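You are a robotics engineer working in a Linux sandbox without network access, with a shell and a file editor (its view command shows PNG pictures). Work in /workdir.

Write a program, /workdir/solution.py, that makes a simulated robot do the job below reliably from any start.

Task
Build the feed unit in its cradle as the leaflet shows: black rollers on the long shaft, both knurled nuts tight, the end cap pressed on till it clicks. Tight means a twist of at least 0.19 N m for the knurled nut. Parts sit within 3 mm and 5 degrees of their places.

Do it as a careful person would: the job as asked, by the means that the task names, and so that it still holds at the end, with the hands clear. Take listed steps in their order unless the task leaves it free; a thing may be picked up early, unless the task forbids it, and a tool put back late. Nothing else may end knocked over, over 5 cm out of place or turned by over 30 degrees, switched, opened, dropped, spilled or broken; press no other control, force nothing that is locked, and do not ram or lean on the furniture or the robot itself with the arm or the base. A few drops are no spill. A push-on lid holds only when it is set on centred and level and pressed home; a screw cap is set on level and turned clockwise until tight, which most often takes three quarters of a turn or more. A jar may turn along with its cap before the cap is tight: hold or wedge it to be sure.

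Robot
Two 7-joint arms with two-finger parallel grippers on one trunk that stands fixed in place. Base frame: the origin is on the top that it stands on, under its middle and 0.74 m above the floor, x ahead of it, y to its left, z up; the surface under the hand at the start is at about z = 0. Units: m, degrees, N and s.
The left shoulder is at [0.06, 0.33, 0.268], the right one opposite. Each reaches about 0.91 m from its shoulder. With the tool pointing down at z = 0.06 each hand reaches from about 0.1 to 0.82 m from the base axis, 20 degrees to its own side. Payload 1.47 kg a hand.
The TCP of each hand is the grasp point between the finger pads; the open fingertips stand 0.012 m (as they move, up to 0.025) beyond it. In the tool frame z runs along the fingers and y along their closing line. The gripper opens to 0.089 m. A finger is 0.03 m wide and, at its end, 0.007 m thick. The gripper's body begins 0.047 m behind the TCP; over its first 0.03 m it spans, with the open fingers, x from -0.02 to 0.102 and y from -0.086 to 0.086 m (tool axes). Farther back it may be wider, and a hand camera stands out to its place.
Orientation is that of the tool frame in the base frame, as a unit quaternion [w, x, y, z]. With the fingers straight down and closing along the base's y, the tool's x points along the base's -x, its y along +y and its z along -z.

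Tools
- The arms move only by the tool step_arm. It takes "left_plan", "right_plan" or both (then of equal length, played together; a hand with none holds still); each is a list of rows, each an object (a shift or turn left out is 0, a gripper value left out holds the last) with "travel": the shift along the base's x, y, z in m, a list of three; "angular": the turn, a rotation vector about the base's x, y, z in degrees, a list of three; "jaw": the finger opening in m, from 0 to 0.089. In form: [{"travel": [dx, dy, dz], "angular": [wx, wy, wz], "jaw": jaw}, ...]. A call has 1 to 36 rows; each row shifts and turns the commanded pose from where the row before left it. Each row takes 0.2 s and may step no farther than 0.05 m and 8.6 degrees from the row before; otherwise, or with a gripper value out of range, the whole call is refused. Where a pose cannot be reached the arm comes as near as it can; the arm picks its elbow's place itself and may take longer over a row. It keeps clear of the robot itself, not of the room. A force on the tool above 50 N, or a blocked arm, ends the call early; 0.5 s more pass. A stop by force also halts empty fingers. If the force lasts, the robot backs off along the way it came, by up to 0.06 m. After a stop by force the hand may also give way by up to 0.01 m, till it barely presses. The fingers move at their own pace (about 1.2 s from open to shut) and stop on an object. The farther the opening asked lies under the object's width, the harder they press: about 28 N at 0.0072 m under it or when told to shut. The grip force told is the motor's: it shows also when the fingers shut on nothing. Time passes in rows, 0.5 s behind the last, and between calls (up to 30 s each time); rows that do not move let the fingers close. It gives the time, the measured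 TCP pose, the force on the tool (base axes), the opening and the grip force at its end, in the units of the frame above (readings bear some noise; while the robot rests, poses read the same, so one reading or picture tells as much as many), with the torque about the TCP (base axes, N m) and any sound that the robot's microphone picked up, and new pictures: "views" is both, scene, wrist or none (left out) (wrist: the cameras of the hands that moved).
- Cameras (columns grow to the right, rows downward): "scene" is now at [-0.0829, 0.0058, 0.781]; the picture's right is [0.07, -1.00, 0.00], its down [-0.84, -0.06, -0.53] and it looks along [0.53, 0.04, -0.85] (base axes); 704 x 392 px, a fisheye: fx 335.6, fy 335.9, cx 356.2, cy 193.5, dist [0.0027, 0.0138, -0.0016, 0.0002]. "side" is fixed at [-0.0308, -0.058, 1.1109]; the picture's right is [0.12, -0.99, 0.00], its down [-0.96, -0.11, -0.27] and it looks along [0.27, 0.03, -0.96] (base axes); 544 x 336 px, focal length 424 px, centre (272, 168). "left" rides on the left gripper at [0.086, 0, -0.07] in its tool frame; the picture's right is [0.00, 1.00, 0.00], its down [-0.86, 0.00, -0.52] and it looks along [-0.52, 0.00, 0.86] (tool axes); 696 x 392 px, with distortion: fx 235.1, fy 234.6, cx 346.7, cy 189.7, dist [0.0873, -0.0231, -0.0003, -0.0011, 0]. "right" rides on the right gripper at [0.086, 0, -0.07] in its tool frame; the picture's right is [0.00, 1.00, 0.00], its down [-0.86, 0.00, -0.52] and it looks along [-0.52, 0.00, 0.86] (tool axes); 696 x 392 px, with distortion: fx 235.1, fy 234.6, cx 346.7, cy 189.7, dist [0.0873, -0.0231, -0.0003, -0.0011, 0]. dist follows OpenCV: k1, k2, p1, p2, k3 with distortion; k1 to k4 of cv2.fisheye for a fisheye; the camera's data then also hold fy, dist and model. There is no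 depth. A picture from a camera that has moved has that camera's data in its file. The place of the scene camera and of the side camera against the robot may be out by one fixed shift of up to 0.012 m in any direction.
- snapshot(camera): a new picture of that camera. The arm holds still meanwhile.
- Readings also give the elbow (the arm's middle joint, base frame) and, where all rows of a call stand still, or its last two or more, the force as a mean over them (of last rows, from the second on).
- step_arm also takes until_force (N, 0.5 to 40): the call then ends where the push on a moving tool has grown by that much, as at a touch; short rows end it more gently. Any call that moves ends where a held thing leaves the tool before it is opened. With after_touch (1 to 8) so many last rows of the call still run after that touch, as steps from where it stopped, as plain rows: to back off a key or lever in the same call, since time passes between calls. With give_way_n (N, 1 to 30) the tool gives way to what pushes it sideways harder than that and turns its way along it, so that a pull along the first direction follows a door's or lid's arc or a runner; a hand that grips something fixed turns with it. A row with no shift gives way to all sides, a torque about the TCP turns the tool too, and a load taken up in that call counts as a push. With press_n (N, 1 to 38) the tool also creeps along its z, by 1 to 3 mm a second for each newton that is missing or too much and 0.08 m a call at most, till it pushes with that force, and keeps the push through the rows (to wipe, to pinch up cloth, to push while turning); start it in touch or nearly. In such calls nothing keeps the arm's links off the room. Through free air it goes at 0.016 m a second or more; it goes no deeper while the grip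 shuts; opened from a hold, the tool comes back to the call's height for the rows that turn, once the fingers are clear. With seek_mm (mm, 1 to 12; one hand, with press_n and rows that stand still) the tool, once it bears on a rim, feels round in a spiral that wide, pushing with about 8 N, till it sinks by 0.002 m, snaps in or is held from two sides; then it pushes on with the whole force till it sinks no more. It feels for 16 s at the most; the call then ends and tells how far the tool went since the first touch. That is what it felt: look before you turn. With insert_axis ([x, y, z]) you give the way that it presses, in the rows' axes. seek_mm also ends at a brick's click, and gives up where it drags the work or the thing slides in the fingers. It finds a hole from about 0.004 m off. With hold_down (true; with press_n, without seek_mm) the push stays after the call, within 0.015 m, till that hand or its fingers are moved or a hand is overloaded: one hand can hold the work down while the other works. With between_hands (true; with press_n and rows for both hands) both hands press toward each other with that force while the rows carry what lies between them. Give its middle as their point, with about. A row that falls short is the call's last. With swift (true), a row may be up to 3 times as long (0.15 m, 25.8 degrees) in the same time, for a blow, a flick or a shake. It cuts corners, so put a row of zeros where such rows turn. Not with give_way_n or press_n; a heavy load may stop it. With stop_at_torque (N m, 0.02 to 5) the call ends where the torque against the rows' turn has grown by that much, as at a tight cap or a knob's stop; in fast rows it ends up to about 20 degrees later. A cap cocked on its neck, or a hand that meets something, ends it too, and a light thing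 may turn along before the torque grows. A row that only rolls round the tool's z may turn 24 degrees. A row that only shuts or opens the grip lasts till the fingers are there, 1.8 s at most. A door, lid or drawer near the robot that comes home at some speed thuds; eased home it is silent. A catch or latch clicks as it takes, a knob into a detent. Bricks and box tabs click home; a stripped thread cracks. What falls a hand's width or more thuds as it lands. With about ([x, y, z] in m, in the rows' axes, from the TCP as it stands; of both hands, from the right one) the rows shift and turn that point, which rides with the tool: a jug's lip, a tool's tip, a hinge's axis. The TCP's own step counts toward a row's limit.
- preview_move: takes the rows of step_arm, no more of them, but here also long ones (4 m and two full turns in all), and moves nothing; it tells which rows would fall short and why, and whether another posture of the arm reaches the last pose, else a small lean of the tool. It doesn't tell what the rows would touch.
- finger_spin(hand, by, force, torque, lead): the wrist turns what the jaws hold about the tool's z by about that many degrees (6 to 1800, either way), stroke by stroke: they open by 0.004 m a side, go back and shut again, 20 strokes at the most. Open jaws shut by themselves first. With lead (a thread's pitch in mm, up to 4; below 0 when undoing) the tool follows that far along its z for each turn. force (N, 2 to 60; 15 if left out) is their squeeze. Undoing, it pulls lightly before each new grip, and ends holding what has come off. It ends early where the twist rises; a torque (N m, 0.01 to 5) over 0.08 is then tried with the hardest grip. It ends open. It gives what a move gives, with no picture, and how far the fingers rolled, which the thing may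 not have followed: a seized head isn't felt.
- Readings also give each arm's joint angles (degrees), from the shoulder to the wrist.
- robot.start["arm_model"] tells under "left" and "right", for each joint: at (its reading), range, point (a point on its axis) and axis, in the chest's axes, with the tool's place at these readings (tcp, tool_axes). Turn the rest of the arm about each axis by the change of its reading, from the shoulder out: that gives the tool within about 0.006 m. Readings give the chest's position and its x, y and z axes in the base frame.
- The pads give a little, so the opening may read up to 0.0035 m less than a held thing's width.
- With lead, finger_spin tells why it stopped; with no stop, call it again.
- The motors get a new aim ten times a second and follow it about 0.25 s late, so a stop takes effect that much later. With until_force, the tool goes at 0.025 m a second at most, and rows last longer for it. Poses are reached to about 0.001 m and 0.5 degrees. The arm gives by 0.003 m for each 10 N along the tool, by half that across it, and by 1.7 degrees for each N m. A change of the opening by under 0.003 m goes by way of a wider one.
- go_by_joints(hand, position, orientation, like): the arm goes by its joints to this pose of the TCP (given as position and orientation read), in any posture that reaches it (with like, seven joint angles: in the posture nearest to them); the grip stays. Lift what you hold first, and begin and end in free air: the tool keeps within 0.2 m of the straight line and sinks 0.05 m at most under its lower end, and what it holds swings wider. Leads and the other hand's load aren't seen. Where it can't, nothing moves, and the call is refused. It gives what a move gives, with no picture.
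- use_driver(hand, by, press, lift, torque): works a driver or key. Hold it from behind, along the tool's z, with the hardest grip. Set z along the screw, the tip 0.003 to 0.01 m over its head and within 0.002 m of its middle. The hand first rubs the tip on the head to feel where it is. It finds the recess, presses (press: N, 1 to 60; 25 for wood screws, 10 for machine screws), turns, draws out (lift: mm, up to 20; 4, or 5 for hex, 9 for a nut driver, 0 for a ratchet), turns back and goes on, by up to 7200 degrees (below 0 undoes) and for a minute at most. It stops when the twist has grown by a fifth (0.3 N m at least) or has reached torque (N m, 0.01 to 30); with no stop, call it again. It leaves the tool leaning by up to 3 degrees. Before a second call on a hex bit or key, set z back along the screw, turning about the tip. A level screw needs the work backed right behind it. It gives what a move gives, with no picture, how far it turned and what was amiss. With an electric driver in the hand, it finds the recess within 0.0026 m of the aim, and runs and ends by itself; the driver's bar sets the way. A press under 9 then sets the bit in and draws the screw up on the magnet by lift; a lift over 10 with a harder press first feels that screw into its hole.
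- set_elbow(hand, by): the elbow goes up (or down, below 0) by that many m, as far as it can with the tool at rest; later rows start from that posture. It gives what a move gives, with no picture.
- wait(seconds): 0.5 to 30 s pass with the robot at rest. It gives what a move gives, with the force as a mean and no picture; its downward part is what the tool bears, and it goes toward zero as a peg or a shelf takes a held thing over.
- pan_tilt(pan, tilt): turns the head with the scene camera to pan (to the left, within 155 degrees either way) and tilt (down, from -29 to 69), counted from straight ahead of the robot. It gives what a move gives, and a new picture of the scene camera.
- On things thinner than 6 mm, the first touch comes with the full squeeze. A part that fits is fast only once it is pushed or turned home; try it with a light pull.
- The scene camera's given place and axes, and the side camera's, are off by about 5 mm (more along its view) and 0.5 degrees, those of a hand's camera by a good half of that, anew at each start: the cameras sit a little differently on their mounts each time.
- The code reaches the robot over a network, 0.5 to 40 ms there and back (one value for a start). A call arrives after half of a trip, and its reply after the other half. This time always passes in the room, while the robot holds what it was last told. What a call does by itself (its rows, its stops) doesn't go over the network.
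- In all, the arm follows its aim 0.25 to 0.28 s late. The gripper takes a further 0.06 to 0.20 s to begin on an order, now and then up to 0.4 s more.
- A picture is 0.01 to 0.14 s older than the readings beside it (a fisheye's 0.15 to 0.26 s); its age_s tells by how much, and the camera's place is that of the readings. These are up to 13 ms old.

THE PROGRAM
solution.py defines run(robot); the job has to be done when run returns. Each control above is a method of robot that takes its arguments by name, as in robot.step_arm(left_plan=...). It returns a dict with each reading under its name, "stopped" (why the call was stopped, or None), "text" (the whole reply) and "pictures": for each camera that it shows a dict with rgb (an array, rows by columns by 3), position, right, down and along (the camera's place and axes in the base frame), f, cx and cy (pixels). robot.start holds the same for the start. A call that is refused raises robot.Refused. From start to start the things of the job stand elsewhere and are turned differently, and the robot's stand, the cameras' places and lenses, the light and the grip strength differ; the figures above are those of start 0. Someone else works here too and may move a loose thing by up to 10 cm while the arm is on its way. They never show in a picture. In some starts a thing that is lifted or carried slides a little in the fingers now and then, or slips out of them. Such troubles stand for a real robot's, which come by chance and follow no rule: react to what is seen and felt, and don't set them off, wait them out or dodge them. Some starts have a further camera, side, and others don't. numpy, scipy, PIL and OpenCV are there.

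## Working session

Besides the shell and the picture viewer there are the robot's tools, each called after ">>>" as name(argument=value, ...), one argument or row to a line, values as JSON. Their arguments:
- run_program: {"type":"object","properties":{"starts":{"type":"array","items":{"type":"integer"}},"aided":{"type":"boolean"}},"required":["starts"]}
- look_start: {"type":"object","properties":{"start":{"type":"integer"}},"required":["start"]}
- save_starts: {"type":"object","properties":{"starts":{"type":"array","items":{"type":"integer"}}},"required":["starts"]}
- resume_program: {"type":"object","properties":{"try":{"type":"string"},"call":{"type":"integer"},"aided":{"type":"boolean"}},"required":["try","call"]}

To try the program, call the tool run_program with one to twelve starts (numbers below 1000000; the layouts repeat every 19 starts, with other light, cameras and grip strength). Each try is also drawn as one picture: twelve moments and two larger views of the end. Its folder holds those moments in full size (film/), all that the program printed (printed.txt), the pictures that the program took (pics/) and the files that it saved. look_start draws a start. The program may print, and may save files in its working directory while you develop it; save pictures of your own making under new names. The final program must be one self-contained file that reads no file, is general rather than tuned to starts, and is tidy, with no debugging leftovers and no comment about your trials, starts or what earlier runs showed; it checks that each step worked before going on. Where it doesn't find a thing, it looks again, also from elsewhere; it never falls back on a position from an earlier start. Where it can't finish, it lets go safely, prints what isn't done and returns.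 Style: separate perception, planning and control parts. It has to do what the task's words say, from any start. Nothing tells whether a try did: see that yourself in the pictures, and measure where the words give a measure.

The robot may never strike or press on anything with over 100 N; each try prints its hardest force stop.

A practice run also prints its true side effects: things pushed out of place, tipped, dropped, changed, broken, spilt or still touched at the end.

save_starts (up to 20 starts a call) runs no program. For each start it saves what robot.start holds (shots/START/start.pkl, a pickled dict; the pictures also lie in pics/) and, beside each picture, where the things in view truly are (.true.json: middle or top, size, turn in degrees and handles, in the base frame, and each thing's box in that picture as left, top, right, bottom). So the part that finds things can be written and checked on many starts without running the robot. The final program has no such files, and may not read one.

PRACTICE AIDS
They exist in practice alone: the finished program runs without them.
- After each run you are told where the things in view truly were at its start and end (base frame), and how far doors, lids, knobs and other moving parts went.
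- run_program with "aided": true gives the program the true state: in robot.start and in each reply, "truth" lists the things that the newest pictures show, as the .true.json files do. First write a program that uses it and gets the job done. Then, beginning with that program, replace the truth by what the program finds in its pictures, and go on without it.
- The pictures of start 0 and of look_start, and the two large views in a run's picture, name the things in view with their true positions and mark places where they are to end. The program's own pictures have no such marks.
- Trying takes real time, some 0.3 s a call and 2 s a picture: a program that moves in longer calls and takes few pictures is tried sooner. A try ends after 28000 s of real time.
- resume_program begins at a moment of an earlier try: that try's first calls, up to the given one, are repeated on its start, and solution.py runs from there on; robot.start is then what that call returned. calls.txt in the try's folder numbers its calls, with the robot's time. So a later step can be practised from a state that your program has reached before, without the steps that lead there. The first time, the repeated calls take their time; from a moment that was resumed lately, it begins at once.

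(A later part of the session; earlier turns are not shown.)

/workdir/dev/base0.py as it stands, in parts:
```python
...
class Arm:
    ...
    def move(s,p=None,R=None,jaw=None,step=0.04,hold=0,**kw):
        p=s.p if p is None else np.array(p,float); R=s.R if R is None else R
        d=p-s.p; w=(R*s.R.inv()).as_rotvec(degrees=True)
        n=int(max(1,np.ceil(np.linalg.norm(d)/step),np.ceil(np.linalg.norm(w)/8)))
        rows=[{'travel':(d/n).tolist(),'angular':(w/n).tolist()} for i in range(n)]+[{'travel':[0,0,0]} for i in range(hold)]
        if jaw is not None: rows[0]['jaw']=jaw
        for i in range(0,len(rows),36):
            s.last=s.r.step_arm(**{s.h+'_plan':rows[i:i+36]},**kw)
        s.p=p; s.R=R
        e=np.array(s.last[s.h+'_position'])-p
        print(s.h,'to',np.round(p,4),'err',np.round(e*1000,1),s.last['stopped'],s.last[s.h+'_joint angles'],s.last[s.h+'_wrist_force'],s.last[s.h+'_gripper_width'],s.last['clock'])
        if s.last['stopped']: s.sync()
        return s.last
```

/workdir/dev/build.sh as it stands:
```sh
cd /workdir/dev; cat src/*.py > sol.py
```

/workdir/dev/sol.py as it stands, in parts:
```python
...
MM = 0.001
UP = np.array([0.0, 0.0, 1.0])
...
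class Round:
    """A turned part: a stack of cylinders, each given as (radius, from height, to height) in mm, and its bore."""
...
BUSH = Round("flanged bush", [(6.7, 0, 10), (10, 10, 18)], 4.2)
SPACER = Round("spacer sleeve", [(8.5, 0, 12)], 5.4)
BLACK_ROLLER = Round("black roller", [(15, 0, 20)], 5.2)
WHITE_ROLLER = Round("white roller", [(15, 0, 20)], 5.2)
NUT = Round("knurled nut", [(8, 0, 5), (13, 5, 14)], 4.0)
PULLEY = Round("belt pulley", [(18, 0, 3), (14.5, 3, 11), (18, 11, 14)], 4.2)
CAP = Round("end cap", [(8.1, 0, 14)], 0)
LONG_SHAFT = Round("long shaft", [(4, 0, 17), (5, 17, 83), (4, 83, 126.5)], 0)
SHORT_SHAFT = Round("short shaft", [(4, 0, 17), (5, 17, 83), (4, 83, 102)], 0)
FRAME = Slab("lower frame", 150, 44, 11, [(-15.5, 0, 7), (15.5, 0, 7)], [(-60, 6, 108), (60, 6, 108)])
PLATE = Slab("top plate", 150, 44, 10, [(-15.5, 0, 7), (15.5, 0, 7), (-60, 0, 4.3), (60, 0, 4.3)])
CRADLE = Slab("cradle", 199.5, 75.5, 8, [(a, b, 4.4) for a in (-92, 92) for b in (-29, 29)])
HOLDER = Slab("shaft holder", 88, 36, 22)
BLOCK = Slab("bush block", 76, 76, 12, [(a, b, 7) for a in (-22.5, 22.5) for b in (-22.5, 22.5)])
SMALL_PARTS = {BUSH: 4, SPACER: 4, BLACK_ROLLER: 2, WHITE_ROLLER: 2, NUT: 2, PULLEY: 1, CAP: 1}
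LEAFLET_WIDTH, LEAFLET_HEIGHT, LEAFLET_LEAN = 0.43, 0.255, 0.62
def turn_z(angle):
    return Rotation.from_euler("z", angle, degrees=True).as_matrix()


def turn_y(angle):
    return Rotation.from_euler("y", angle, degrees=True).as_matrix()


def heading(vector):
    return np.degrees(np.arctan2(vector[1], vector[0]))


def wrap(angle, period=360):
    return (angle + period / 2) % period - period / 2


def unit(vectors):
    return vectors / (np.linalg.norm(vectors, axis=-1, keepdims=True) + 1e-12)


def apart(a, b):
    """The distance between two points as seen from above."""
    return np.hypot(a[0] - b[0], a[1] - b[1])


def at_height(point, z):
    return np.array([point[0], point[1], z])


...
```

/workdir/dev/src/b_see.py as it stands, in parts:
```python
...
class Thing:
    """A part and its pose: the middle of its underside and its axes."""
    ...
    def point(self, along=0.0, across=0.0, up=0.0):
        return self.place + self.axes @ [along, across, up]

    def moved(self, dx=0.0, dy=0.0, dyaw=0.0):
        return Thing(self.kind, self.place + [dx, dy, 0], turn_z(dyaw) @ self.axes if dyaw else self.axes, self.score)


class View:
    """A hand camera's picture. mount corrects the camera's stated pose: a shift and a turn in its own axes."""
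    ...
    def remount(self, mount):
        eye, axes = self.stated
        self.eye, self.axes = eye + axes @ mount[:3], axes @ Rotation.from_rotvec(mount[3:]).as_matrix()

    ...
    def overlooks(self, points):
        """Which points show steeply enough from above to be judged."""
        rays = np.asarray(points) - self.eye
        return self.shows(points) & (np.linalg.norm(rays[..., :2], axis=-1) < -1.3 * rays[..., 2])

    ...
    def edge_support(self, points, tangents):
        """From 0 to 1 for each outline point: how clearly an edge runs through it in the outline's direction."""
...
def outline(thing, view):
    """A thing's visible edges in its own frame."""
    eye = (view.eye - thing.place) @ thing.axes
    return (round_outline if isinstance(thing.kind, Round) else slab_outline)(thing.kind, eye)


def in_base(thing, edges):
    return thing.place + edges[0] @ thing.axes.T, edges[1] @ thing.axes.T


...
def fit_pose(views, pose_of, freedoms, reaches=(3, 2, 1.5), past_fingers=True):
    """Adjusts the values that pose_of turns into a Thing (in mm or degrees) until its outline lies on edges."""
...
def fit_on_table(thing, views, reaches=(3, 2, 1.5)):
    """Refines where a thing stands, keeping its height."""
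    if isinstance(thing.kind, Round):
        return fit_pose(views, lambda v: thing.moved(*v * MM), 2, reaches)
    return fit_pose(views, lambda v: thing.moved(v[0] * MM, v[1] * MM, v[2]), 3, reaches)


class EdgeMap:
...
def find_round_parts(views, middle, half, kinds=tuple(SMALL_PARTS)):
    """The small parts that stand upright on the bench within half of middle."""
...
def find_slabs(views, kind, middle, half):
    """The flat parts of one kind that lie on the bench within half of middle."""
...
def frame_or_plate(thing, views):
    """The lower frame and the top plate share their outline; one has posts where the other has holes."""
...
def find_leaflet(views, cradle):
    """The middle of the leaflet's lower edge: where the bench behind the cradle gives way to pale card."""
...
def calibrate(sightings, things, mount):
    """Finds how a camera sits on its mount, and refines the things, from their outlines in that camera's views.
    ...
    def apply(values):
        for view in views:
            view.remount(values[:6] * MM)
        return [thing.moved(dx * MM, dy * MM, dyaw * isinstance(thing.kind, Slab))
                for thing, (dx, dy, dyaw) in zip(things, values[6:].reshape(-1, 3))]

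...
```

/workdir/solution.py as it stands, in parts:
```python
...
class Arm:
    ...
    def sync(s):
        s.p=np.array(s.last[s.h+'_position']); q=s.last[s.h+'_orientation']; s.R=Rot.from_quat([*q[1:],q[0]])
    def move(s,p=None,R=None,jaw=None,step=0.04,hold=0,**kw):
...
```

View /workdir/pics/m.png

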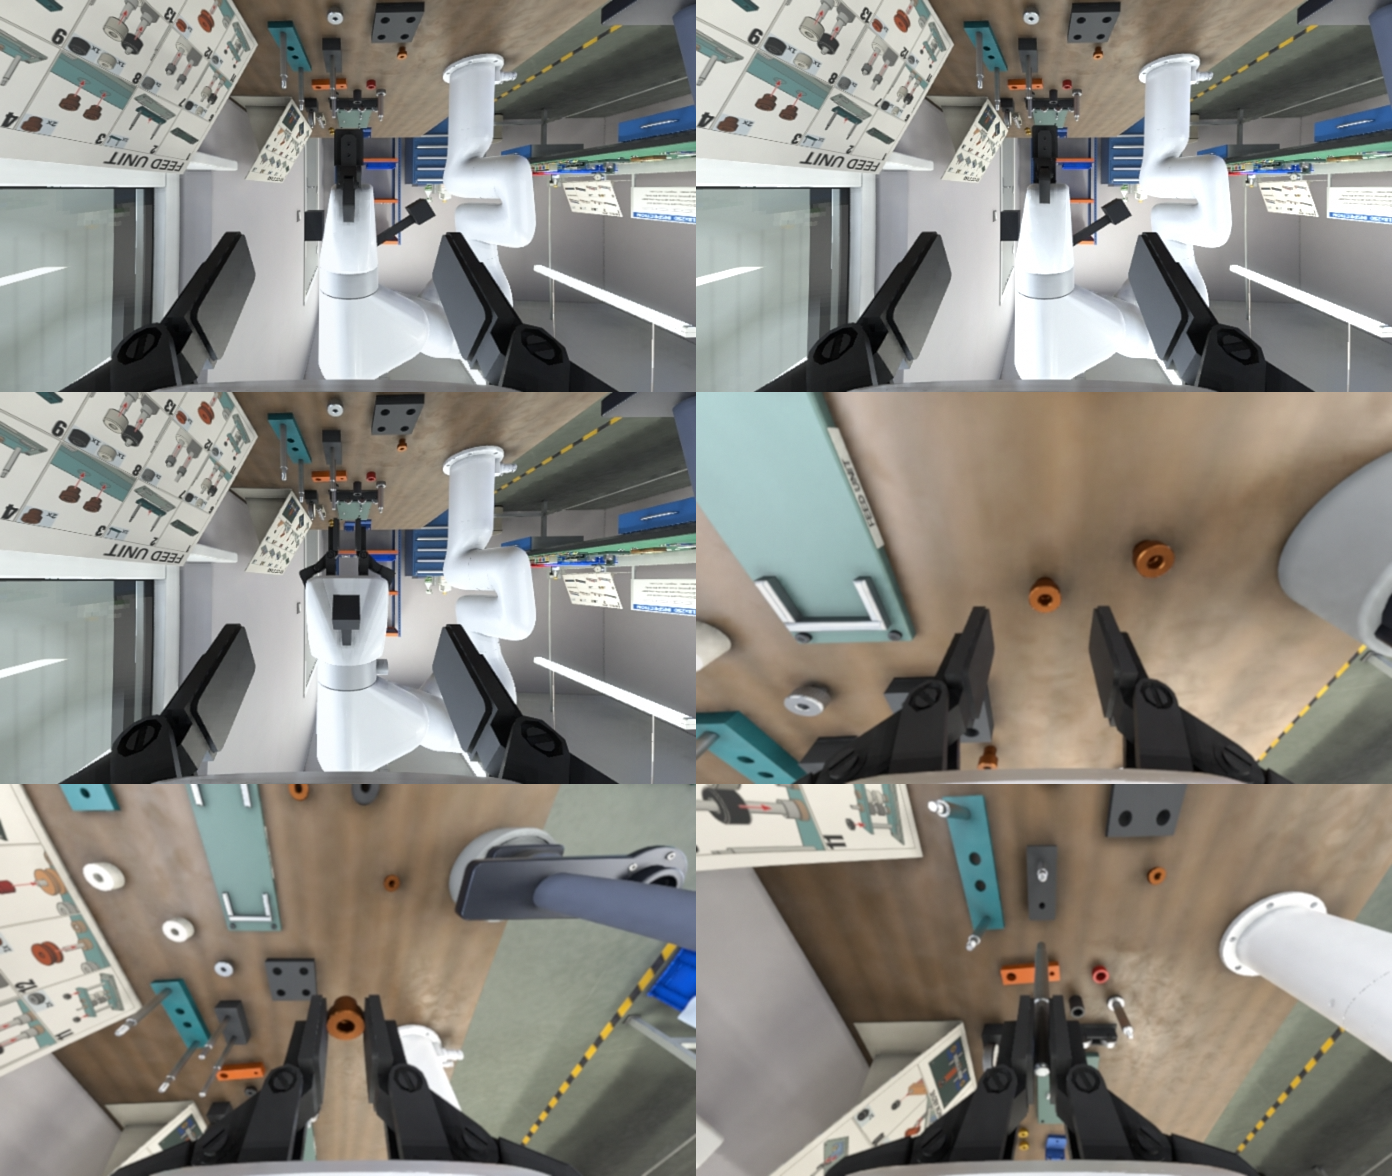

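```bash
cd /workdir/dev; sed -i '/thing.dbg/d' src/b_see.py
cat > src/c_plan.py <<'E'

# ======================================================================================================================
# Planning
# ======================================================================================================================

Pose = namedtuple("Pose", "place axes")

FINGERS_DOWN = np.diag([-1.0, 1.0, -1.0])
WIDE_OPEN = 0.089
TRAVEL_HEIGHT = 0.21
NEAREST = 0.25
ROLL_RANGE = (28, 332)
WRIST_RANGE = (0.155, 0.60)
ROW_TRAVEL, ROW_TURN = 0.048, 8.4


def tool_axes(yaw, tilt=0.0):
    """Fingers down with the camera looking along yaw; a tilt swings the fingertips that way too."""
    return turn_z(yaw) @ turn_y(-tilt) @ FINGERS_DOWN


def leaning(direction, upright=UP):
    """The shortest rotation from upright to direction, as a rotation vector."""
    return unit(np.cross(upright, direction)) * np.arccos(np.clip(upright @ direction, -1, 1))


def yaw_and_lean(axes):
    lean = leaning(axes[:, 2], -UP)
    return heading(-Rotation.from_rotvec(-lean).apply(axes[:, 0])), lean


def roll_of(pose, shoulder):
    """The tool's yaw counted from the arm's own direction, which is what the last joint limits."""
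    return (yaw_and_lean(pose.axes)[0] - heading(pose.place - shoulder)) % 360


def in_reach(pose, shoulder):
    """Whether the arm gets there with its elbow up, neither folded nor stretched."""
    flange = pose.place - 0.247 * pose.axes[:, 2]
    outward = at_height(flange - shoulder, 0)
    wrist = flange - 0.076 * unit(outward - (outward @ pose.axes[:, 2]) * pose.axes[:, 2])
    return (ROLL_RANGE[0] <= roll_of(pose, shoulder) <= ROLL_RANGE[1] and apart(wrist, shoulder) > WRIST_RANGE[0]
            and np.linalg.norm(wrist - shoulder) < WRIST_RANGE[1])


def swing(start, start_roll, end, shoulder):
    """Poses from start to end, one a row, that keep off the arm's own foot and within the last joint's range."""
    def polar(pose, roll):
        return np.r_[heading(pose.place - shoulder), apart(pose.place, shoulder), roll, yaw_and_lean(pose.axes)[1]]

    def between(share):
        azimuth, radius, roll, *lean = first + share * (last - first)
        straight = start.place + share * (end.place - start.place)
        radius = max(apart(straight, shoulder), min(radius, NEAREST))
        return Pose(at_height(shoulder + turn_z(azimuth)[:, 0] * radius, straight[2]),
                    Rotation.from_rotvec(lean).as_matrix() @ tool_axes(azimuth + roll))

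    first, last = polar(start, start_roll), polar(end, roll_of(end, shoulder))
    for count in itertools.count(1):
        poses = [between(share) for share in np.linspace(0, 1, count + 1)]
        if len(rows_through(poses)) == count:
            return poses[1:]


def rows_through(poses, longest=ROW_TRAVEL):
    """The rows of step_arm that lead straight from each pose to the next."""
    rows = []
    for start, end in zip(poses, poses[1:]):
        travel, turn = end.place - start.place, Rotation.from_matrix(end.axes @ start.axes.T).as_rotvec(degrees=True)
        count = 1 + int(max(np.linalg.norm(travel) / longest, np.linalg.norm(turn) / ROW_TURN))
        rows += [{"travel": (travel / count).tolist(), "angular": (turn / count).tolist()} for _ in range(count)]
    return rows


def fingertip(jaw):
    """How far the fingertips stand beyond the TCP; the fingers swing on links."""
    return np.sqrt(0.055 ** 2 - (jaw / 2 - 0.009) ** 2) - 0.030


def hand_points(jaw):
    """Points on the undersides of the fingers, knuckles, body and camera, in the tool frame."""
    def patch(xs, ys, z):
        grid = np.meshgrid(*(np.linspace(a, b, 2 + int((b - a) / 12)) for a, b in (xs, ys)), z)
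        return np.stack(grid, -1).reshape(-1, 3)

    half, tip = jaw / 2 / MM, fingertip(jaw) / MM
    one_side = [patch((-15, 15), (half, half + 7), tip), patch((-15, 15), (half + 7, half + 12), tip - 20),
                patch((-17, 17), (half, half + 28), tip - 44), patch((-17, 17), (half, min(half + 50, 86)), -38),
                patch((-20, 27), (0, 52), -47), patch((-38, 38), (0, 52), -75), patch((-46, 46), (0, 46), -140),
                patch((72, 108), (0, 14), -62), patch((42, 72), (0, 8), -93), patch((-56, -32), (0, 15), -78)]
    return np.concatenate([points * [1, side, 1] for points in one_side for side in (1, -1)]) * MM


def columns(thing):
    """A thing as upright columns that stand on the bench: rows of x, y, top and radius."""
    def grid(along, across, height, radius):
        ticks = (np.linspace(-half, half, 2 + int(half / radius * 1.5)) for half in (along - radius, across - radius))
        return [(*thing.point(a, b, height), radius) for a, b in itertools.product(*ticks)]

    kind = thing.kind
    if kind is None:
        return [(*thing.point(LEAFLET_LEAN * z + 0.01, across, z + 0.005), 0.012)
                for z in np.linspace(0, LEAFLET_HEIGHT, 18)
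                for across in np.linspace(-1, 1, 30) * (LEAFLET_WIDTH / 2 - 0.008)]
    if isinstance(kind, Slab):
        return (grid(kind.length / 2, kind.width / 2, kind.height, 5 * MM)
                + [(*thing.point(along, 0, top), radius) for along, radius, top in kind.posts])
    lying = np.hypot(*thing.axes[:2, 2])
    return [(*(thing.point(up=z) + lying * radius * UP), radius)
            for radius, low, high in kind.steps for z in np.linspace(low, high, 2 + int(lying * (high - low) / radius))]


class Obstacles:
    """What the hand has to keep clear of."""

    ROBOT_FEET = [(0.06, 0.33, 0.5, 0.066), (0.06, -0.33, 0.5, 0.066), (0.005, 0, 0.11, 0.068), (0, 0, 0.8, 0.03)]

    def __init__(self, things):
        self.columns = np.array(self.ROBOT_FEET + [column for thing in things for column in columns(thing)])

    def distance(self, points):
        """The least distance from these points to any obstacle."""
        near = self.columns[np.linalg.norm(self.columns[:, :2] - points[0, :2], axis=1) < 0.2 + self.columns[:, 3]]
        beside = np.hypot(points[:, :1] - near[:, 0], points[:, 1:2] - near[:, 1]) - near[:, 3]
        return np.maximum(beside, points[:, 2:] - near[:, 2]).min(initial=0.2)

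    def clearance(self, pose, jaw):
        return self.distance(pose.place + hand_points(jaw) @ pose.axes.T)


# How a part is held: its width between the fingers, the fingertips' height over its underside, and how far the hand
# stands off its middle (which keeps the frame's posts clear of the camera's box).
Hold = namedtuple("Hold", "width height offset")
HOLDS = {kind: Hold(*np.array(hold) * MM) for kind, hold in {
    BUSH: (20, 11.5, 0), SPACER: (17, 2.5, 0), BLACK_ROLLER: (30, 6, 0), WHITE_ROLLER: (30, 6, 0), NUT: (26, 4, 0),
    PULLEY: (36, 2, 0), CAP: (16.2, 3, 0), LONG_SHAFT: (8, 90, 0), SHORT_SHAFT: (8, 85, 0),
    FRAME: (44, 2.5, 8), PLATE: (44, 2.5, 0)}.items()}
FINGER_ROOM = 8 * MM


def grasp_pose(thing, yaw, tilt):
    """The tool's pose for taking a thing that stands upright."""
    hold, axes = HOLDS[thing.kind], tool_axes(yaw, tilt)
    lean = np.radians(tilt)
    tips = thing.point(up=hold.height + 15 * MM * abs(np.sin(lean)))
    tips = tips + turn_z(yaw)[:, 0] * (12 * MM * np.sin(lean) - hold.offset)
    return Pose(tips - fingertip(hold.width) * axes[:, 2], axes)


def yaws_for(thing):
    """The yaws at which the fingers close on a thing properly."""
    return thing.yaw + np.array([0, 180]) if isinstance(thing.kind, Slab) else np.arange(0, 360, 10)


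def carried(thing, pose):
    """A thing's pose in the frame of the tool that holds it."""
    return Thing(thing.kind, (thing.place - pose.place) @ pose.axes, pose.axes.T @ thing.axes)


def placing_pose(held, place, yaw):
    """The tool's pose at this yaw that stands the held thing upright at place."""
    axes = tool_axes(yaw)
    axes = Rotation.from_rotvec(-leaning(axes @ held.axes[:, 2])).as_matrix() @ axes
    return Pose(place - axes @ held.place, axes)

E
cat > src/d_act.py <<'E'

# ======================================================================================================================
# Control
# ======================================================================================================================

class Trouble(Exception):
    """A step did not work."""


class Arm:
    """One arm with its gripper and camera."""

    def __init__(self, robot, name):
        self.robot, self.name, self.reply = robot, name, robot.start
        self.shoulder = np.add(robot.start["chest position"], robot.start["arm_model"][name]["point"][0])
        self.side = np.sign(self.shoulder[1])
        self.mount = np.zeros(6)
        self.parked = False

    def read(self, reading):
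        return np.array(self.reply[f"{self.name}_{reading}"], float)

    @property
    def pose(self):
        return Pose(self.read("position"), Rotation.from_quat(np.roll(self.read("orientation"), -1)).as_matrix())

    @property
    def width(self):
        return float(self.read("gripper_width"))

    @property
    def roll(self):
        by_joint = 180 + self.side * self.read("joint angles")[6]
        return by_joint + wrap(roll_of(self.pose, self.shoulder) - by_joint)

    def step(self, rows, **options):
        """Plays the rows. Gives why they were stopped, or None."""
        self.parked = False
        for first in range(0, len(rows), 36):
            self.reply = self.robot.step_arm(**{f"{self.name}_plan": rows[first:first + 36]}, **options)
            if self.reply["stopped"]:
                break
        return self.reply["stopped"]

    def grip(self, jaw):
        self.step([{"jaw": jaw}])

    def shift(self, travel, longest=ROW_TRAVEL, **options):
        pose = self.pose
        return self.step(rows_through([pose, pose._replace(place=pose.place + travel)], longest), **options)

    def route(self, goal, height):
        """The rows that lead up to at least this height, across and down to goal."""
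        start = self.pose
        raised, over = (pose._replace(place=at_height(pose.place, max(height, pose.place[2]))) for pose in (start, goal))
        rows = rows_through([start, raised, *swing(raised, self.roll, over, self.shoulder), goal])
        return [row for row in rows if np.abs([row["travel"], row["angular"]]).max() > 1e-5] or rows[:1]

    def travel(self, goal, height=TRAVEL_HEIGHT, jaw=None):
        rows = self.route(goal, height)
        if jaw is not None:
            rows[0]["jaw"] = jaw
        stopped = self.step(rows)
        if stopped or np.linalg.norm(self.pose.place - goal.place) > 0.02:
            raise Trouble(f"the {self.name} arm did not get to {np.round(goal.place, 3)}: {stopped}")

    def settle(self, goal, within=0.4 * MM, tries=6):
        """Goes straight to goal and corrects for the joints' friction until it is there."""
        self.step(rows_through([self.pose, goal]))
        for _ in range(tries):
            if apart(self.pose.place, goal.place) < within and abs(self.pose.place[2] - goal.place[2]) < max(within, 0.6 * MM):
                break
            self.shift(0.8 * (goal.place - self.pose.place))

    def park(self):
        if not self.parked:
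            azimuth = 85 * self.side
            self.travel(Pose(at_height(self.shoulder + 0.35 * turn_z(azimuth)[:, 0], 0.35), tool_axes(azimuth + 180)), 0.3)
            self.parked = True

    def look(self):
        self.reply = self.robot.wait(seconds=0.5)
        return View(self.robot.snapshot(camera=self.name)["pictures"][self.name], self.mount)

E
cat > x1.py <<'E'

import pickle,time
np.set_printoptions(precision=2,suppress=True,linewidth=200)
class Proxy:
    def __init__(s,r): s.r=r; s.start=r.start; s.Refused=r.Refused; s.n=0; s.f=open('trace.txt','w')
    def __getattr__(s,name):
        def call(**kw):
            rep=getattr(s.r,name)(**kw); s.n+=1
            h=kw.get('hand') or ('left' if 'left_plan' in kw else 'right' if 'right_plan' in kw else None)
            o={k:v for k,v in kw.items() if not k.endswith('plan')}
            if h and h+'_position' in rep:
                print(s.n,rep['clock'],name,h,o,np.array(rep[h+'_position'])*1000,rep[h+'_wrist_force'],rep[h+'_gripper_width'],rep['stopped'],{k:v for k,v in rep.items() if k not in s.start and 'mean' not in k},file=s.f,flush=True)
            else: print(s.n,name,o,file=s.f)
            return rep
        return call
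def locate(thing,view,radius,past=False):
    pts,tan=in_base(thing,outline(thing,view))
    t=np.arange(-radius,radius+1e-6,0.5*MM); d=np.array([(a,b,0) for a in t for b in t])
    sup=view.edge_support(pts+d[:,None],tan).mean(1); b=d[np.argmax(sup)]
    return fit_pose([view],lambda v: thing.moved(*(b[:2]+v*MM)),2,(2,1.5),past)
def run(robot):
    robot=Proxy(robot)
    L,R=Arm(robot,'left'),Arm(robot,'right')
    def use(a):
        (R if a is L else L).park(); return a
    use(R).travel(Pose(np.array([0.38,-0.17,0.33]),tool_axes(180)),0.3)
    cr=find_slabs([R.look()],CRADLE,(0.35,-0.1),(0.2,0.45))[0]
    V=[]
    for a in (R,L):
        use(a); vs=[]
        for dx,dy,z,yaw in ((0.13,0.3,.25,-90),(0,0.3,.25,-90),(0,0.2,.25,180),(-0.07,0.05,.25,90),(0.13,0.1,.25,90),(0,0,.17,90),(0,0,.17,180),(0,0,.17,270)):
            p=Pose(cr.place+[dx,a.side*dy,z],tool_axes(yaw*a.side))
            if in_reach(p,a.shoulder): a.travel(p,0.17); vs.append(a.look())
        sg=[(v,0,f) for v in vs if v.overlooks(cr.place) for f in find_slabs([v],CRADLE,cr.place,0.05)[:1]]
        a.mount,(cr,)=calibrate(sg,[sg[0][2]],np.zeros(6)); print(a.name,a.mount*1000,cr.place*1000,cr.yaw,len(sg))
        for v in vs: v.remount(a.mount)
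        V+=vs
    mid,half=cr.place,(0.33,0.42)
    things=find_round_parts(V,mid,half)+[frame_or_plate(t,V) for t in find_slabs(V,FRAME,mid,half)]+find_slabs(V,BLOCK,mid,half)+[find_leaflet(V,cr),cr]
    things=[t for t in things if t.place[1]-cr.place[1]<0.39]
    H=min(find_slabs(V,HOLDER,mid,half),key=lambda t:apart(t.place,cr.place+[0.07,0.275,0])); things.append(H)
    things+=[Thing(LONG_SHAFT,H.place+[0,0.024,0.005]),Thing(SHORT_SHAFT,H.place+[0,-0.024,0.005])]
    if cr.axes[1,0]<0: cr=cr.moved(dyaw=180)
    pickle.dump(dict(L=L.mount,R=R.mount,things=[(t.kind and t.kind.name,t.place,t.axes) for t in things]),open('state.pkl','wb'))
    def pick(kind):
        best=[]
        for t in things:
            if t.kind is not kind: continue
            ob=Obstacles([o for o in things if o is not t])
            for yaw in yaws_for(t):
                g=grasp_pose(t,yaw,0); c=None
                for a in (L,R):
                    if in_reach(g,a.shoulder) and in_reach(g._replace(place=at_height(g.place,0.3)),a.shoulder):
                        c=c or ob.clearance(g,HOLDS[kind].width+FINGER_ROOM)
                        best.append((min(c,0.015)-0.004*a.parked-1e-5*abs(roll_of(g,a.shoulder)-a.roll),c,a,t,yaw))
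        _,c,a,t,yaw=max(best,key=lambda b:b[0]); use(a); things.remove(t)
        g=grasp_pose(t,yaw,0); a.travel(g._replace(place=at_height(g.place,TRAVEL_HEIGHT)),jaw=WIDE_OPEN)
        t0=t
        if kind in SMALL_PARTS or isinstance(kind,Slab): t=fit_on_table(t,[a.look()])
        t1=t; g=grasp_pose(t,yaw,0)
        a.grip(HOLDS[kind].width+FINGER_ROOM)
        a.settle(g._replace(place=g.place+UP*(kind.height-HOLDS[kind].height+0.012)),1*MM,2)
        v=a.look()
        if kind in SMALL_PARTS: t=locate(t,v,3*MM)
        g=grasp_pose(t,yaw,0); a.settle(g,0.6*MM,3); a.grip(0); 
        h=carried(t,a.pose); dy=h.place[1]; h.place[1]=0; 
        if isinstance(kind,Slab): h.axes=np.round(h.axes)
        v=a.look()
        print('##',robot.n,kind.name,a.name,'yaw',yaw,'clr %.1f'%(c*1000),t0.place[:2]*1000,(t1.place-t0.place)[:2]*1000,(t.place-t1.place)[:2]*1000,'%.2f'%t.score,'w',a.width,h.place*1000,'dy %.1f'%(dy*1000),inhand(a,h,v))
        return a,h
    def inhand(a,h,v):
        if h.kind not in SMALL_PARTS: return
        p=a.pose; t=locate(Thing(h.kind,p.place+p.axes@h.place,p.axes@h.axes),v,3*MM); return np.r_[(carried(t,p).place-h.place)[:2]*1000,t.score]
    def put(kind,along,seat,entry,tip=None,low=None):
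        a,h=pick(kind); tgt=cr.point(along*MM); hz=max(TRAVEL_HEIGHT,0.165+h.place[2])
        yaws=[cr.yaw,cr.yaw+180]
        if kind is BUSH and seat<50: yaws=[cr.yaw+180*(along>0)]
        if kind is NUT: yaws=[heading(tgt-a.shoulder)+180]
        yaw=min([y for y in yaws if in_reach(placing_pose(h,tgt,y),a.shoulder)],key=lambda y:abs(roll_of(placing_pose(h,tgt,y),a.shoulder)-a.roll))
        P=lambda z:placing_pose(h,at_height(tgt,z*MM),yaw)
        Z=lambda:(a.pose.place+a.pose.axes@h.place-at_height(tgt,0))*1000
        a.travel(P(0)._replace(place=at_height(P(0).place,hz)),hz)
        a.settle(P(entry+30),1*MM,0); v=a.look(); out=f'   n{robot.n} inhand {inhand(a,h,v)}'
        if tip:
            T=locate(Thing(Round('tip',[(4,0,10)],0),at_height(tgt,(tip-10)*MM)),v,4*MM); out+=f' tip {(T.place-tgt)[:2]*1000} {T.score:.2f}'
            if T.score>0.3: tgt=at_height(T.place,0)
        a.settle(P(entry+2)); out+=f' at {Z()}'
        low=low or seat
        for k in range(3):
            st=a.shift(-UP*(Z()[2]-low+(2 if low==seat else 0))*MM,0.003,until_force=4); out+=f' > {Z()} {bool(st)} {a.read("wrist_force")}'
            if Z()[2]<low+1.5 or kind is NUT: break
            a.step([{'travel':[0,0,0]}]*3,press_n=25 if kind is CAP else 8,seek_mm=4); out+=f'\n      seek {Z()} {a.reply["stopped"]}'
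        if kind is NUT:
            for k in range(4):
                a.reply=robot.finger_spin(hand=a.name,by=1080,lead=1.25,torque=0.25); out+=f'\n      spin {Z()} {a.reply["text"][:500]}'
                if 'twist' in str(a.reply['stopped']): break
        print(out,flush=True)
        a.grip(HOLDS[kind].width+FINGER_ROOM); a.shift(UP*max(0.02,TRAVEL_HEIGHT-a.pose.place[2])); a.grip(WIDE_OPEN); a.look()
    put(FRAME,0,8,15.5)
    for s in (1,-1): put(BUSH,15.5*s,9,19)
    put(LONG_SHAFT,15.5,10,27); put(SHORT_SHAFT,-15.5,10,27)
    for z in (27,59):
        put(SPACER,15.5,z,136.5,136.5,70); put(SPACER,-15.5,z,112,112,70)
        put(BLACK_ROLLER,15.5,z+12,136.5,136.5,max(66,z+12)); put(WHITE_ROLLER,-15.5,z+12,112,112,max(66,z+12))
    put(PLATE,0,94,136.5)
    put(BUSH,15.5,94,136.5,136.5); put(BUSH,-15.5,94,112,112)
    for s in (1,-1): put(NUT,60*s,104,116,116)
    put(PULLEY,15.5,112,136.5,136.5); put(CAP,15.5,126.5,136.5,136.5)
    L.park();R.park()
E
sh build.sh; cat sol.py x1.py > ../solution.py; python3 -c "import sys;sys.path.insert(0,'..');import solution"
```

```text
(no output)
```

>>> run_program(
  starts=[16,17,2],
  aided=true,
)

```text
start 16: the program crashed; ended at 1088 s after 644 calls; force stops 0; side effects: none; picture: runs/010_start16/film.png
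truly, at the start (base frame, m): lower frame middle [0.395, -0.029, 0.054], turned -98.0 degrees; top plate middle [0.47, -0.095, 0.005], turned -95.0 degrees; flanged bush middle [0.293, 0.249, 0.009], turned 30.0 degrees; flanged bush middle [0.215, 0.081, 0.009], turned 69.0 degrees; flanged bush middle [0.238, -0.016, 0.009], turned -153.0 degrees; flanged bush middle [0.513, 0.239, 0.009], turned -48.0 degrees; long drive shaft middle [0.392, 0.274, 0.068], turned -90.0 degrees; short idler shaft middle [0.392, 0.226, 0.056], turned -90.0 degrees; spacer sleeve middle [0.197, 0.029, 0.006], turned -107.0 degrees; rubber roller middle [0.453, -0.211, 0.01], turned 56.0 degrees; spacer sleeve middle [0.387, -0.37, 0.006], turned 103.0 degrees; rubber roller middle [0.374, -0.316, 0.01], turned 173.0 degrees; spacer sleeve middle [0.332, -0.289, 0.006], turned -87.0 degrees; nylon roller middle [0.186, -0.057, 0.01], turned 53.0 degrees; spacer sleeve middle [0.19, -0.165, 0.006], turned 172.0 degrees; nylon roller middle [0.355, -0.178, 0.01], turned -136.0 degrees
truly, at the end (base frame, m): lower frame middle [0.322, -0.025, 0.062], turned -90.0 degrees; top plate middle [0.322, -0.025, 0.1], turned -90.0 degrees; flanged bush middle [0.322, -0.04, 0.104], turned -46.0 degrees; flanged bush middle [0.323, -0.01, 0.104], turned 45.0 degrees; flanged bush middle [0.323, -0.01, 0.019], turned -135.0 degrees; long drive shaft middle [0.323, -0.01, 0.073], turned -131.0 degrees; short idler shaft middle [0.322, -0.04, 0.061], turned -114.0 degrees; spacer sleeve middle [0.322, -0.04, 0.034], turned -110.0 degrees; rubber roller middle [0.322, -0.01, 0.082], turned 86.0 degrees; spacer sleeve middle [0.323, -0.01, 0.066], turned 168.0 degrees; rubber roller middle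 [0.323, -0.01, 0.05], turned -66.0 degrees; spacer sleeve middle [0.322, -0.04, 0.066], turned 23.0 degrees; nylon roller middle [0.322, -0.04, 0.082], turned 43.0 degrees; spacer sleeve middle [0.322, -0.01, 0.034], turned -156.0 degrees; nylon roller middle [0.322, -0.04, 0.05], turned -117.0 degrees; belt pulley middle [0.323, -0.01, 0.12], turned 179.0 degrees
 [0.3, 0.1, -0.9]
left_mean force: [0.18, -0.07, 0.0]
left_moment: [0.01, 0.0, 0.01]
left_gripper_width: 0.0386
left_gripper_force: 0.2
left_joint angles: [7.4, 16.9, 53.7, 119.3, -18.4, 52.3, -166.5]
left_elbow: [0.1673, 0.2748, 0.541]
right_position: [0.0911, -0.6787, 0.3492]
right_orientation: [-0.001, 0.737, -0.676, 0.001]
right_wrist_force: [-1.0, 0.1, -0.4]
right_mean force
      spin [  0.05   1.58 108.2 ] clock: 1014.0
left_position: [0.3217, -0.0848, 0.1366]
left_orientation: [0.007, 0.564, 0.826, 0.006]
left_wrist_force: [0.9, -0.4, 1.0]
left_mean force: [-0.34, 0.06, -0.11]
left_moment: [0.02, -0.01, -0.03]
left_gripper_width: 0.0386
left_gripper_force: 0.0
left_joint angles: [3.7, 17.9, 57.4, 120.0, -20.6, 51.5, -175.7]
left_elbow: [0.1716, 0.2768, 0.5386]
right_position: [0.0911, -0.6787, 0.3492]
right_orientation: [-0.001, 0.737, -0.676, 0.001]
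right_wrist_force: [-0.1, 0.2, 0.4]
right_mean
      spin [  0.11   0.02 107.71] clock: 1047.8
left_position: [0.3215, -0.085, 0.1361]
left_orientation: [-0.005, 0.757, -0.653, 0.006]
left_wrist_force: [-0.2, 0.0, -0.8]
left_mean force: [-0.09, 0.25, -0.05]
left_moment: [0.0, 0.01, -0.01]
left_gripper_width: 0.0386
left_gripper_force: 0.0
left_joint angles: [26.4, 11.9, 32.9, 120.6, -9.5, 49.3, -16.6]
left_elbow: [0.1411, 0.2591, 0.5455]
right_position: [0.0911, -0.6787, 0.3492]
right_orientation: [-0.001, 0.737, -0.676, 0.001]
right_wrist_force: [0.7, 0.4, 0.0]
right_mean f
## 632 belt pulley right yaw 190 clr 74.4 [ 287.41 -273.11] [-0.04  0.23] [0.21 0.07] 0.59 w 0.0358 [ 0.28  0.   25.5 ] dy -0.3 [0.22 0.29 0.51]
   n636 inhand [-0.27  0.03  0.54] tip [-0.33 -0.28] 0.37 at [ -0.    -0.35 138.2 ] > [  1.1    0.25 112.7 ] True [-0.3  0.6  0.7]
Traceback (most recent call last):
  File "solution.py", line 822, in run
    put(PULLEY,15.5,112,136.5,136.5); put(CAP,15.5,126.5,136.5,136.5)
                                      ~~~^^^^^^^^^^^^^^^^^^^^^^^^^^^^
  File "solution.py", line 789, in put
    a,h=pick(kind); tgt=cr.point(along*MM); hz=max(TRAVEL_HEIGHT,0.165+h.place[2])
        ~~~~^^^^^^
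  File "solution.py", line 770, in pick
    _,c,a,t,yaw=max(best,key=lambda b:b[0]); use(a); things.remove(t)
                ~~~^^^^^^^^^^^^^^^^^^^^^^^^
ValueError: max() iterable argument is empty

start 17: the program crashed; ended at 196 s after 136 calls; force stops 0; side effects: none; picture: runs/010_start17/film.png
truly, at the start (base frame, m): lower frame middle [0.472, 0.07, 0.054], turned -91.0 degrees; top plate middle [0.451, -0.112, 0.005], turned -92.0 degrees; flanged bush middle [0.378, 0.14, 0.009], turned -79.0 degrees; flanged bush middle [0.158, -0.047, 0.009], turned 95.0 degrees; flanged bush middle [0.405, 0.094, 0.009], turned 91.0 degrees; flanged bush middle [0.341, -0.204, 0.009], turned -132.0 degrees; long drive shaft middle [0.392, 0.274, 0.068], turned -90.0 degrees; short idler shaft middle [0.392, 0.226, 0.056], turned -90.0 degrees; spacer sleeve middle [0.233, -0.02, 0.006], turned 46.0 degrees; rubber roller middle [0.317, -0.26, 0.01], turned -174.0 degrees; spacer sleeve middle [0.269, -0.315, 0.006], turned 81.0 degrees; rubber roller middle [0.204, -0.247, 0.01], turned 102.0 degrees; spacer sleeve middle [0.194, -0.164, 0.006], turned 102.0 degrees; nylon roller middle [0.255, -0.165, 0.01], turned -132.0 degrees; spacer sleeve middle [0.476, -0.236, 0.006], turned -96.0 degrees; nylon roller middle [0.216, -0.09, 0.01], turned 86.0 degrees
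truly, at the end (base frame, m): lower frame middle [0.322, -0.024, 0.062], turned -90.0 degrees; top plate middle [0.451, -0.112, 0.005], turned -92.0 degrees; flanged bush middle [0.378, 0.14, 0.009], turned -79.0 degrees; flanged bush middle [0.158, -0.047, 0.009], turned 95.0 degrees; flanged bush middle [0.527, 0.045, 0.013], turned -157.0 degrees; flanged bush middle [0.321, -0.009, 0.019], turned -122.0 degrees; long drive shaft middle [0.392, 0.274, 0.068], turned -90.0 degrees; short idler shaft middle [0.392, 0.226, 0.056], turned -90.0 degrees; spacer sleeve middle [0.233, -0.02, 0.006], turned 46.0 degrees; rubber roller middle [0.317, -0.26, 0.01], turned -174.0 degrees; spacer sleeve middle [0.269, -0.315, 0.006], turned 81.0 degrees; rubber roller middle [0.204, -0.247, 0.01], turned 102.0 degrees; spacer sleeve middle [0.194, -0.164, 0.006], turned 102.0 degrees; nylon roller middle [0.255, -0.165, 0.01], turned -132.0 degrees; spacer sleeve middle [0.476, -0.236, 0.006], turned -96.0 degrees; nylon roller middle [0.216, -0.09, 0.01], turned 86.0 degrees
right [ 3.08 -2.69 -0.89  1.24  2.93 -6.77] [322.24 -24.17   0.  ] 90.11099592631541 7
left [-2.28 -0.7   1.53  0.67 -4.5   1.73] [322.25 -24.86   0.  ] 90.00798867818023 7
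## 68 lower frame left yaw 268.9979091936236 clr 14.6 [473.08  70.51] [-0.68 -0.32] [0. 0.] 0.76 w 0.044 [-7.76  0.   25.61] dy 0.6 None
   n72 inhand None at [-0.46  0.63 17.58] > [ 0.02  0.3  12.79] True [-1.1 -0.9 -3.3]
      seek [-0.45 -0.    6.82] None > [-0.45 -0.    6.82] False [ 0.1 -4.1  8.6]
## 102 flanged bush left yaw 260 clr 28.6 [ 341.43 -203.99] [-0.47 -0.3 ] [ 0.15 -0.29] 0.54 w 0.02 [ 0.46  0.   36.3 ] dy -0.0 [-0.24  0.1   0.49]
   n106 inhand [-1.21 -0.93  0.26] at [-0.26 -0.29 20.9 ] > [-0.31 -0.14 18.9 ] True [-0.3 -1.  -0.7]
      seek [-0.69  0.36  9.2 ] stopped in row 3 (left hand): it sank and bears again, or is held from two sides; the commanded pose is now the measured one > [-0.79  0.36  9.2 ] True [1.  0.2 0.9]
## 135 flanged bush left yaw 290 clr 23.2 [404.52  94.21] [0.08 0.13] [ 0.25 -0.77] 0.59 w 0.0193 [-0.41  0.   36.8 ] dy -0.2 [0.18 0.16 0.42]
Traceback (most recent call last):
  File "solution.py", line 814, in run
    for s in (1,-1): put(BUSH,15.5*s,9,19)
                     ~~~^^^^^^^^^^^^^^^^^^
  File "solution.py", line 796, in put
    a.travel(P(0)._replace(place=at_height(P(0).place,hz)),hz)
    ~~~~~~~~^^^^^^^^^^^^^^^^^^^^^^^^^^^^^^^^^^^^^^^^^^^^^^^^^^
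  File "solution.py", line 695, in travel
    raise Trouble(f"the {self.name} arm did not get to {np.round(goal.place, 3)}: {stopped}")
<run_path>.Trouble: the left arm did not get to [ 0.32 -0.04  0.21]: stopped in row 22 (left hand): the held thing left the tool; the commanded pose is now the measured one

start 2: the program crashed; ended at 521 s after 455 calls; force stops 0; side effects: none; picture: runs/010_start2/film.png
truly, at the start (base frame, m): lower frame middle [0.482, 0.076, 0.054], turned -96.0 degrees; top plate middle [0.48, -0.122, 0.005], turned -109.0 degrees; flanged bush middle [0.181, 0.087, 0.009], turned 83.0 degrees; flanged bush middle [0.583, 0.234, 0.009], turned 147.0 degrees; flanged bush middle [0.246, 0.068, 0.009], turned 102.0 degrees; flanged bush middle [0.422, 0.014, 0.009], turned 56.0 degrees; long drive shaft middle [0.392, 0.274, 0.068], turned -90.0 degrees; short idler shaft middle [0.392, 0.226, 0.056], turned -90.0 degrees; spacer sleeve middle [0.22, 0.006, 0.006], turned -92.0 degrees; rubber roller middle [0.383, 0.089, 0.01], turned 157.0 degrees; spacer sleeve middle [0.344, -0.342, 0.006], turned -26.0 degrees; rubber roller middle [0.231, -0.048, 0.01], turned 179.0 degrees; spacer sleeve middle [0.327, -0.257, 0.006], turned 88.0 degrees; nylon roller middle [0.349, -0.164, 0.01], turned 146.0 degrees; spacer sleeve middle [0.475, -0.249, 0.006], turned -95.0 degrees; nylon roller middle [0.392, -0.055, 0.01], turned -141.0 degrees
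truly, at the end (base frame, m): lower frame middle [0.322, -0.025, 0.062], turned -90.0 degrees; top plate middle [0.475, -0.119, 0.005], turned -109.0 degrees; flanged bush middle [0.322, -0.009, 0.019], turned 95.0 degrees; flanged bush middle [0.583, 0.234, 0.009], turned 147.0 degrees; flanged bush middle [0.246, 0.068, 0.009], turned 102.0 degrees; flanged bush middle [0.323, -0.04, 0.019], turned -128.0 degrees; long drive shaft middle [0.322, -0.009, 0.073], turned -139.0 degrees; short idler shaft middle [0.322, -0.04, 0.061], turned -95.0 degrees; spacer sleeve middle [0.322, -0.009, 0.034], turned -67.0 degrees; rubber roller middle [0.322, -0.009, 0.082], turned -163.0 degrees; spacer sleeve middle [0.322, -0.04, 0.034], turned 82.0 degrees; rubber roller middle [0.322, -0.009, 0.05], turned 162.0 degrees; spacer sleeve middle [0.322, -0.009, 0.066], turned 124.0 degrees; nylon roller middle [0.322, -0.04, 0.05], turned 171.0 degrees; spacer sleeve middle [0.322, -0.04, 0.066], turned -44.0 degrees; nylon roller middle [0.322, -0.04, 0.082], turned -50.0 degrees
] dy -0.5 [-0.17 -1.17  0.37]
   n281 inhand [-0.3  -0.89  0.43] tip [-0.72 -0.17] 0.37 at [ -0.36  -0.01 138.31] > [ 0.35 -0.12 66.6 ] False [-1.  -0.7 -1.2]
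## 307 white roller right yaw 250 clr 16.8 [ 348.69 -164.17] [-0.36 -0.15] [-0.    0.41] 0.66 w 0.0297 [-0.51  0.   31.1 ] dy 0.2 [-0.16 -0.76  0.47]
   n311 inhand [-0.5  -1.28  0.43] tip [-0.85  0.16] 0.41 at [  0.12   0.85 113.2 ] > [ 0.26  0.11 65.8 ] False [-0.1  0.4 -0.2]
## 340 spacer sleeve right yaw 240 clr 79.5 [ 326.2  -257.51] [0.55 0.76] [-1.15 -0.55] 0.45 w 0.0168 [ 0.25  0.   27.4 ] dy -0.7 [-0.57 -0.81  0.41]
   n344 inhand [-0.09 -0.49  0.27] tip [-1.38 -0.22] 0.33 at [ -0.3    0.25 138.2 ] > [ 0.06  1.11 67.9 ] False [-0.3  0.2 -0.8]
## 371 spacer sleeve right yaw 230 clr 25.1 [ 473.73 -249.49] [1.43 0.49] [-1.33 -0.21] 0.48 w 0.0168 [-0.08  0.   27.3 ] dy -0.4 [-0.54 -0.66  0.44]
   n375 inhand [-0.85 -1.34  0.38] tip [-0.95  0.08] 0.38 at [  0.08   0.17 114.4 ] > [-0.62  1.57 69.  ] False [ 0.2 -0.6  0.4]
## 401 black roller right yaw 230 clr 15.7 [382.97  89.7 ] [-0.44 -0.35] [0.08 0.38] 0.47 w 0.0296 [ 0.7  0.  31.6] dy -0.3 [ 0.6  -0.61  0.4 ]
   n405 inhand [ 0.34 -0.9   0.44] tip [-1.29 -0.29] 0.28 at [ -0.42  -0.02 138.7 ] > [ 0.04  0.02 72.  ] True [0.1 0.3 0.6]
## 427 white roller right yaw 180 clr 17.0 [391.74 -54.94] [-0.22 -0.12] [-0.22  0.1 ] 0.62 w 0.0294 [-0.5  0.  30.6] dy -0.2 [-0.1  -0.11  0.53]
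   n431 inhand [ 0.78 -1.2   0.44] tip [-0.74  0.16] 0.34 at [ -0.1    0.08 114.3 ] > [ 0.45  0.24 71.6 ] False [ 0.6 -0.5  2.7]
## 454 top plate right yaw 251.16372763218004 clr 14.2 [ 478.93 -121.42] [ 0.43 -0.26] [0. 0.] 0.76 w 0.0441 [-0.18  0.   25.9 ] dy -0.0 None
Traceback (most recent call last):
  File "solution.py", line 819, in run
    put(PLATE,0,94,136.5)
    ~~~^^^^^^^^^^^^^^^^^^
  File "solution.py", line 796, in put
    a.travel(P(0)._replace(place=at_height(P(0).place,hz)),hz)
    ~~~~~~~~^^^^^^^^^^^^^^^^^^^^^^^^^^^^^^^^^^^^^^^^^^^^^^^^^^
  File "solution.py", line 695, in travel
    raise Trouble(f"the {self.name} arm did not get to {np.round(goal.place, 3)}: {stopped}")
<run_path>.Trouble: the right arm did not get to [ 0.32 -0.03  0.21]: stopped in row 7 (right hand): the held thing left the tool; the commanded pose is now the measured one
```

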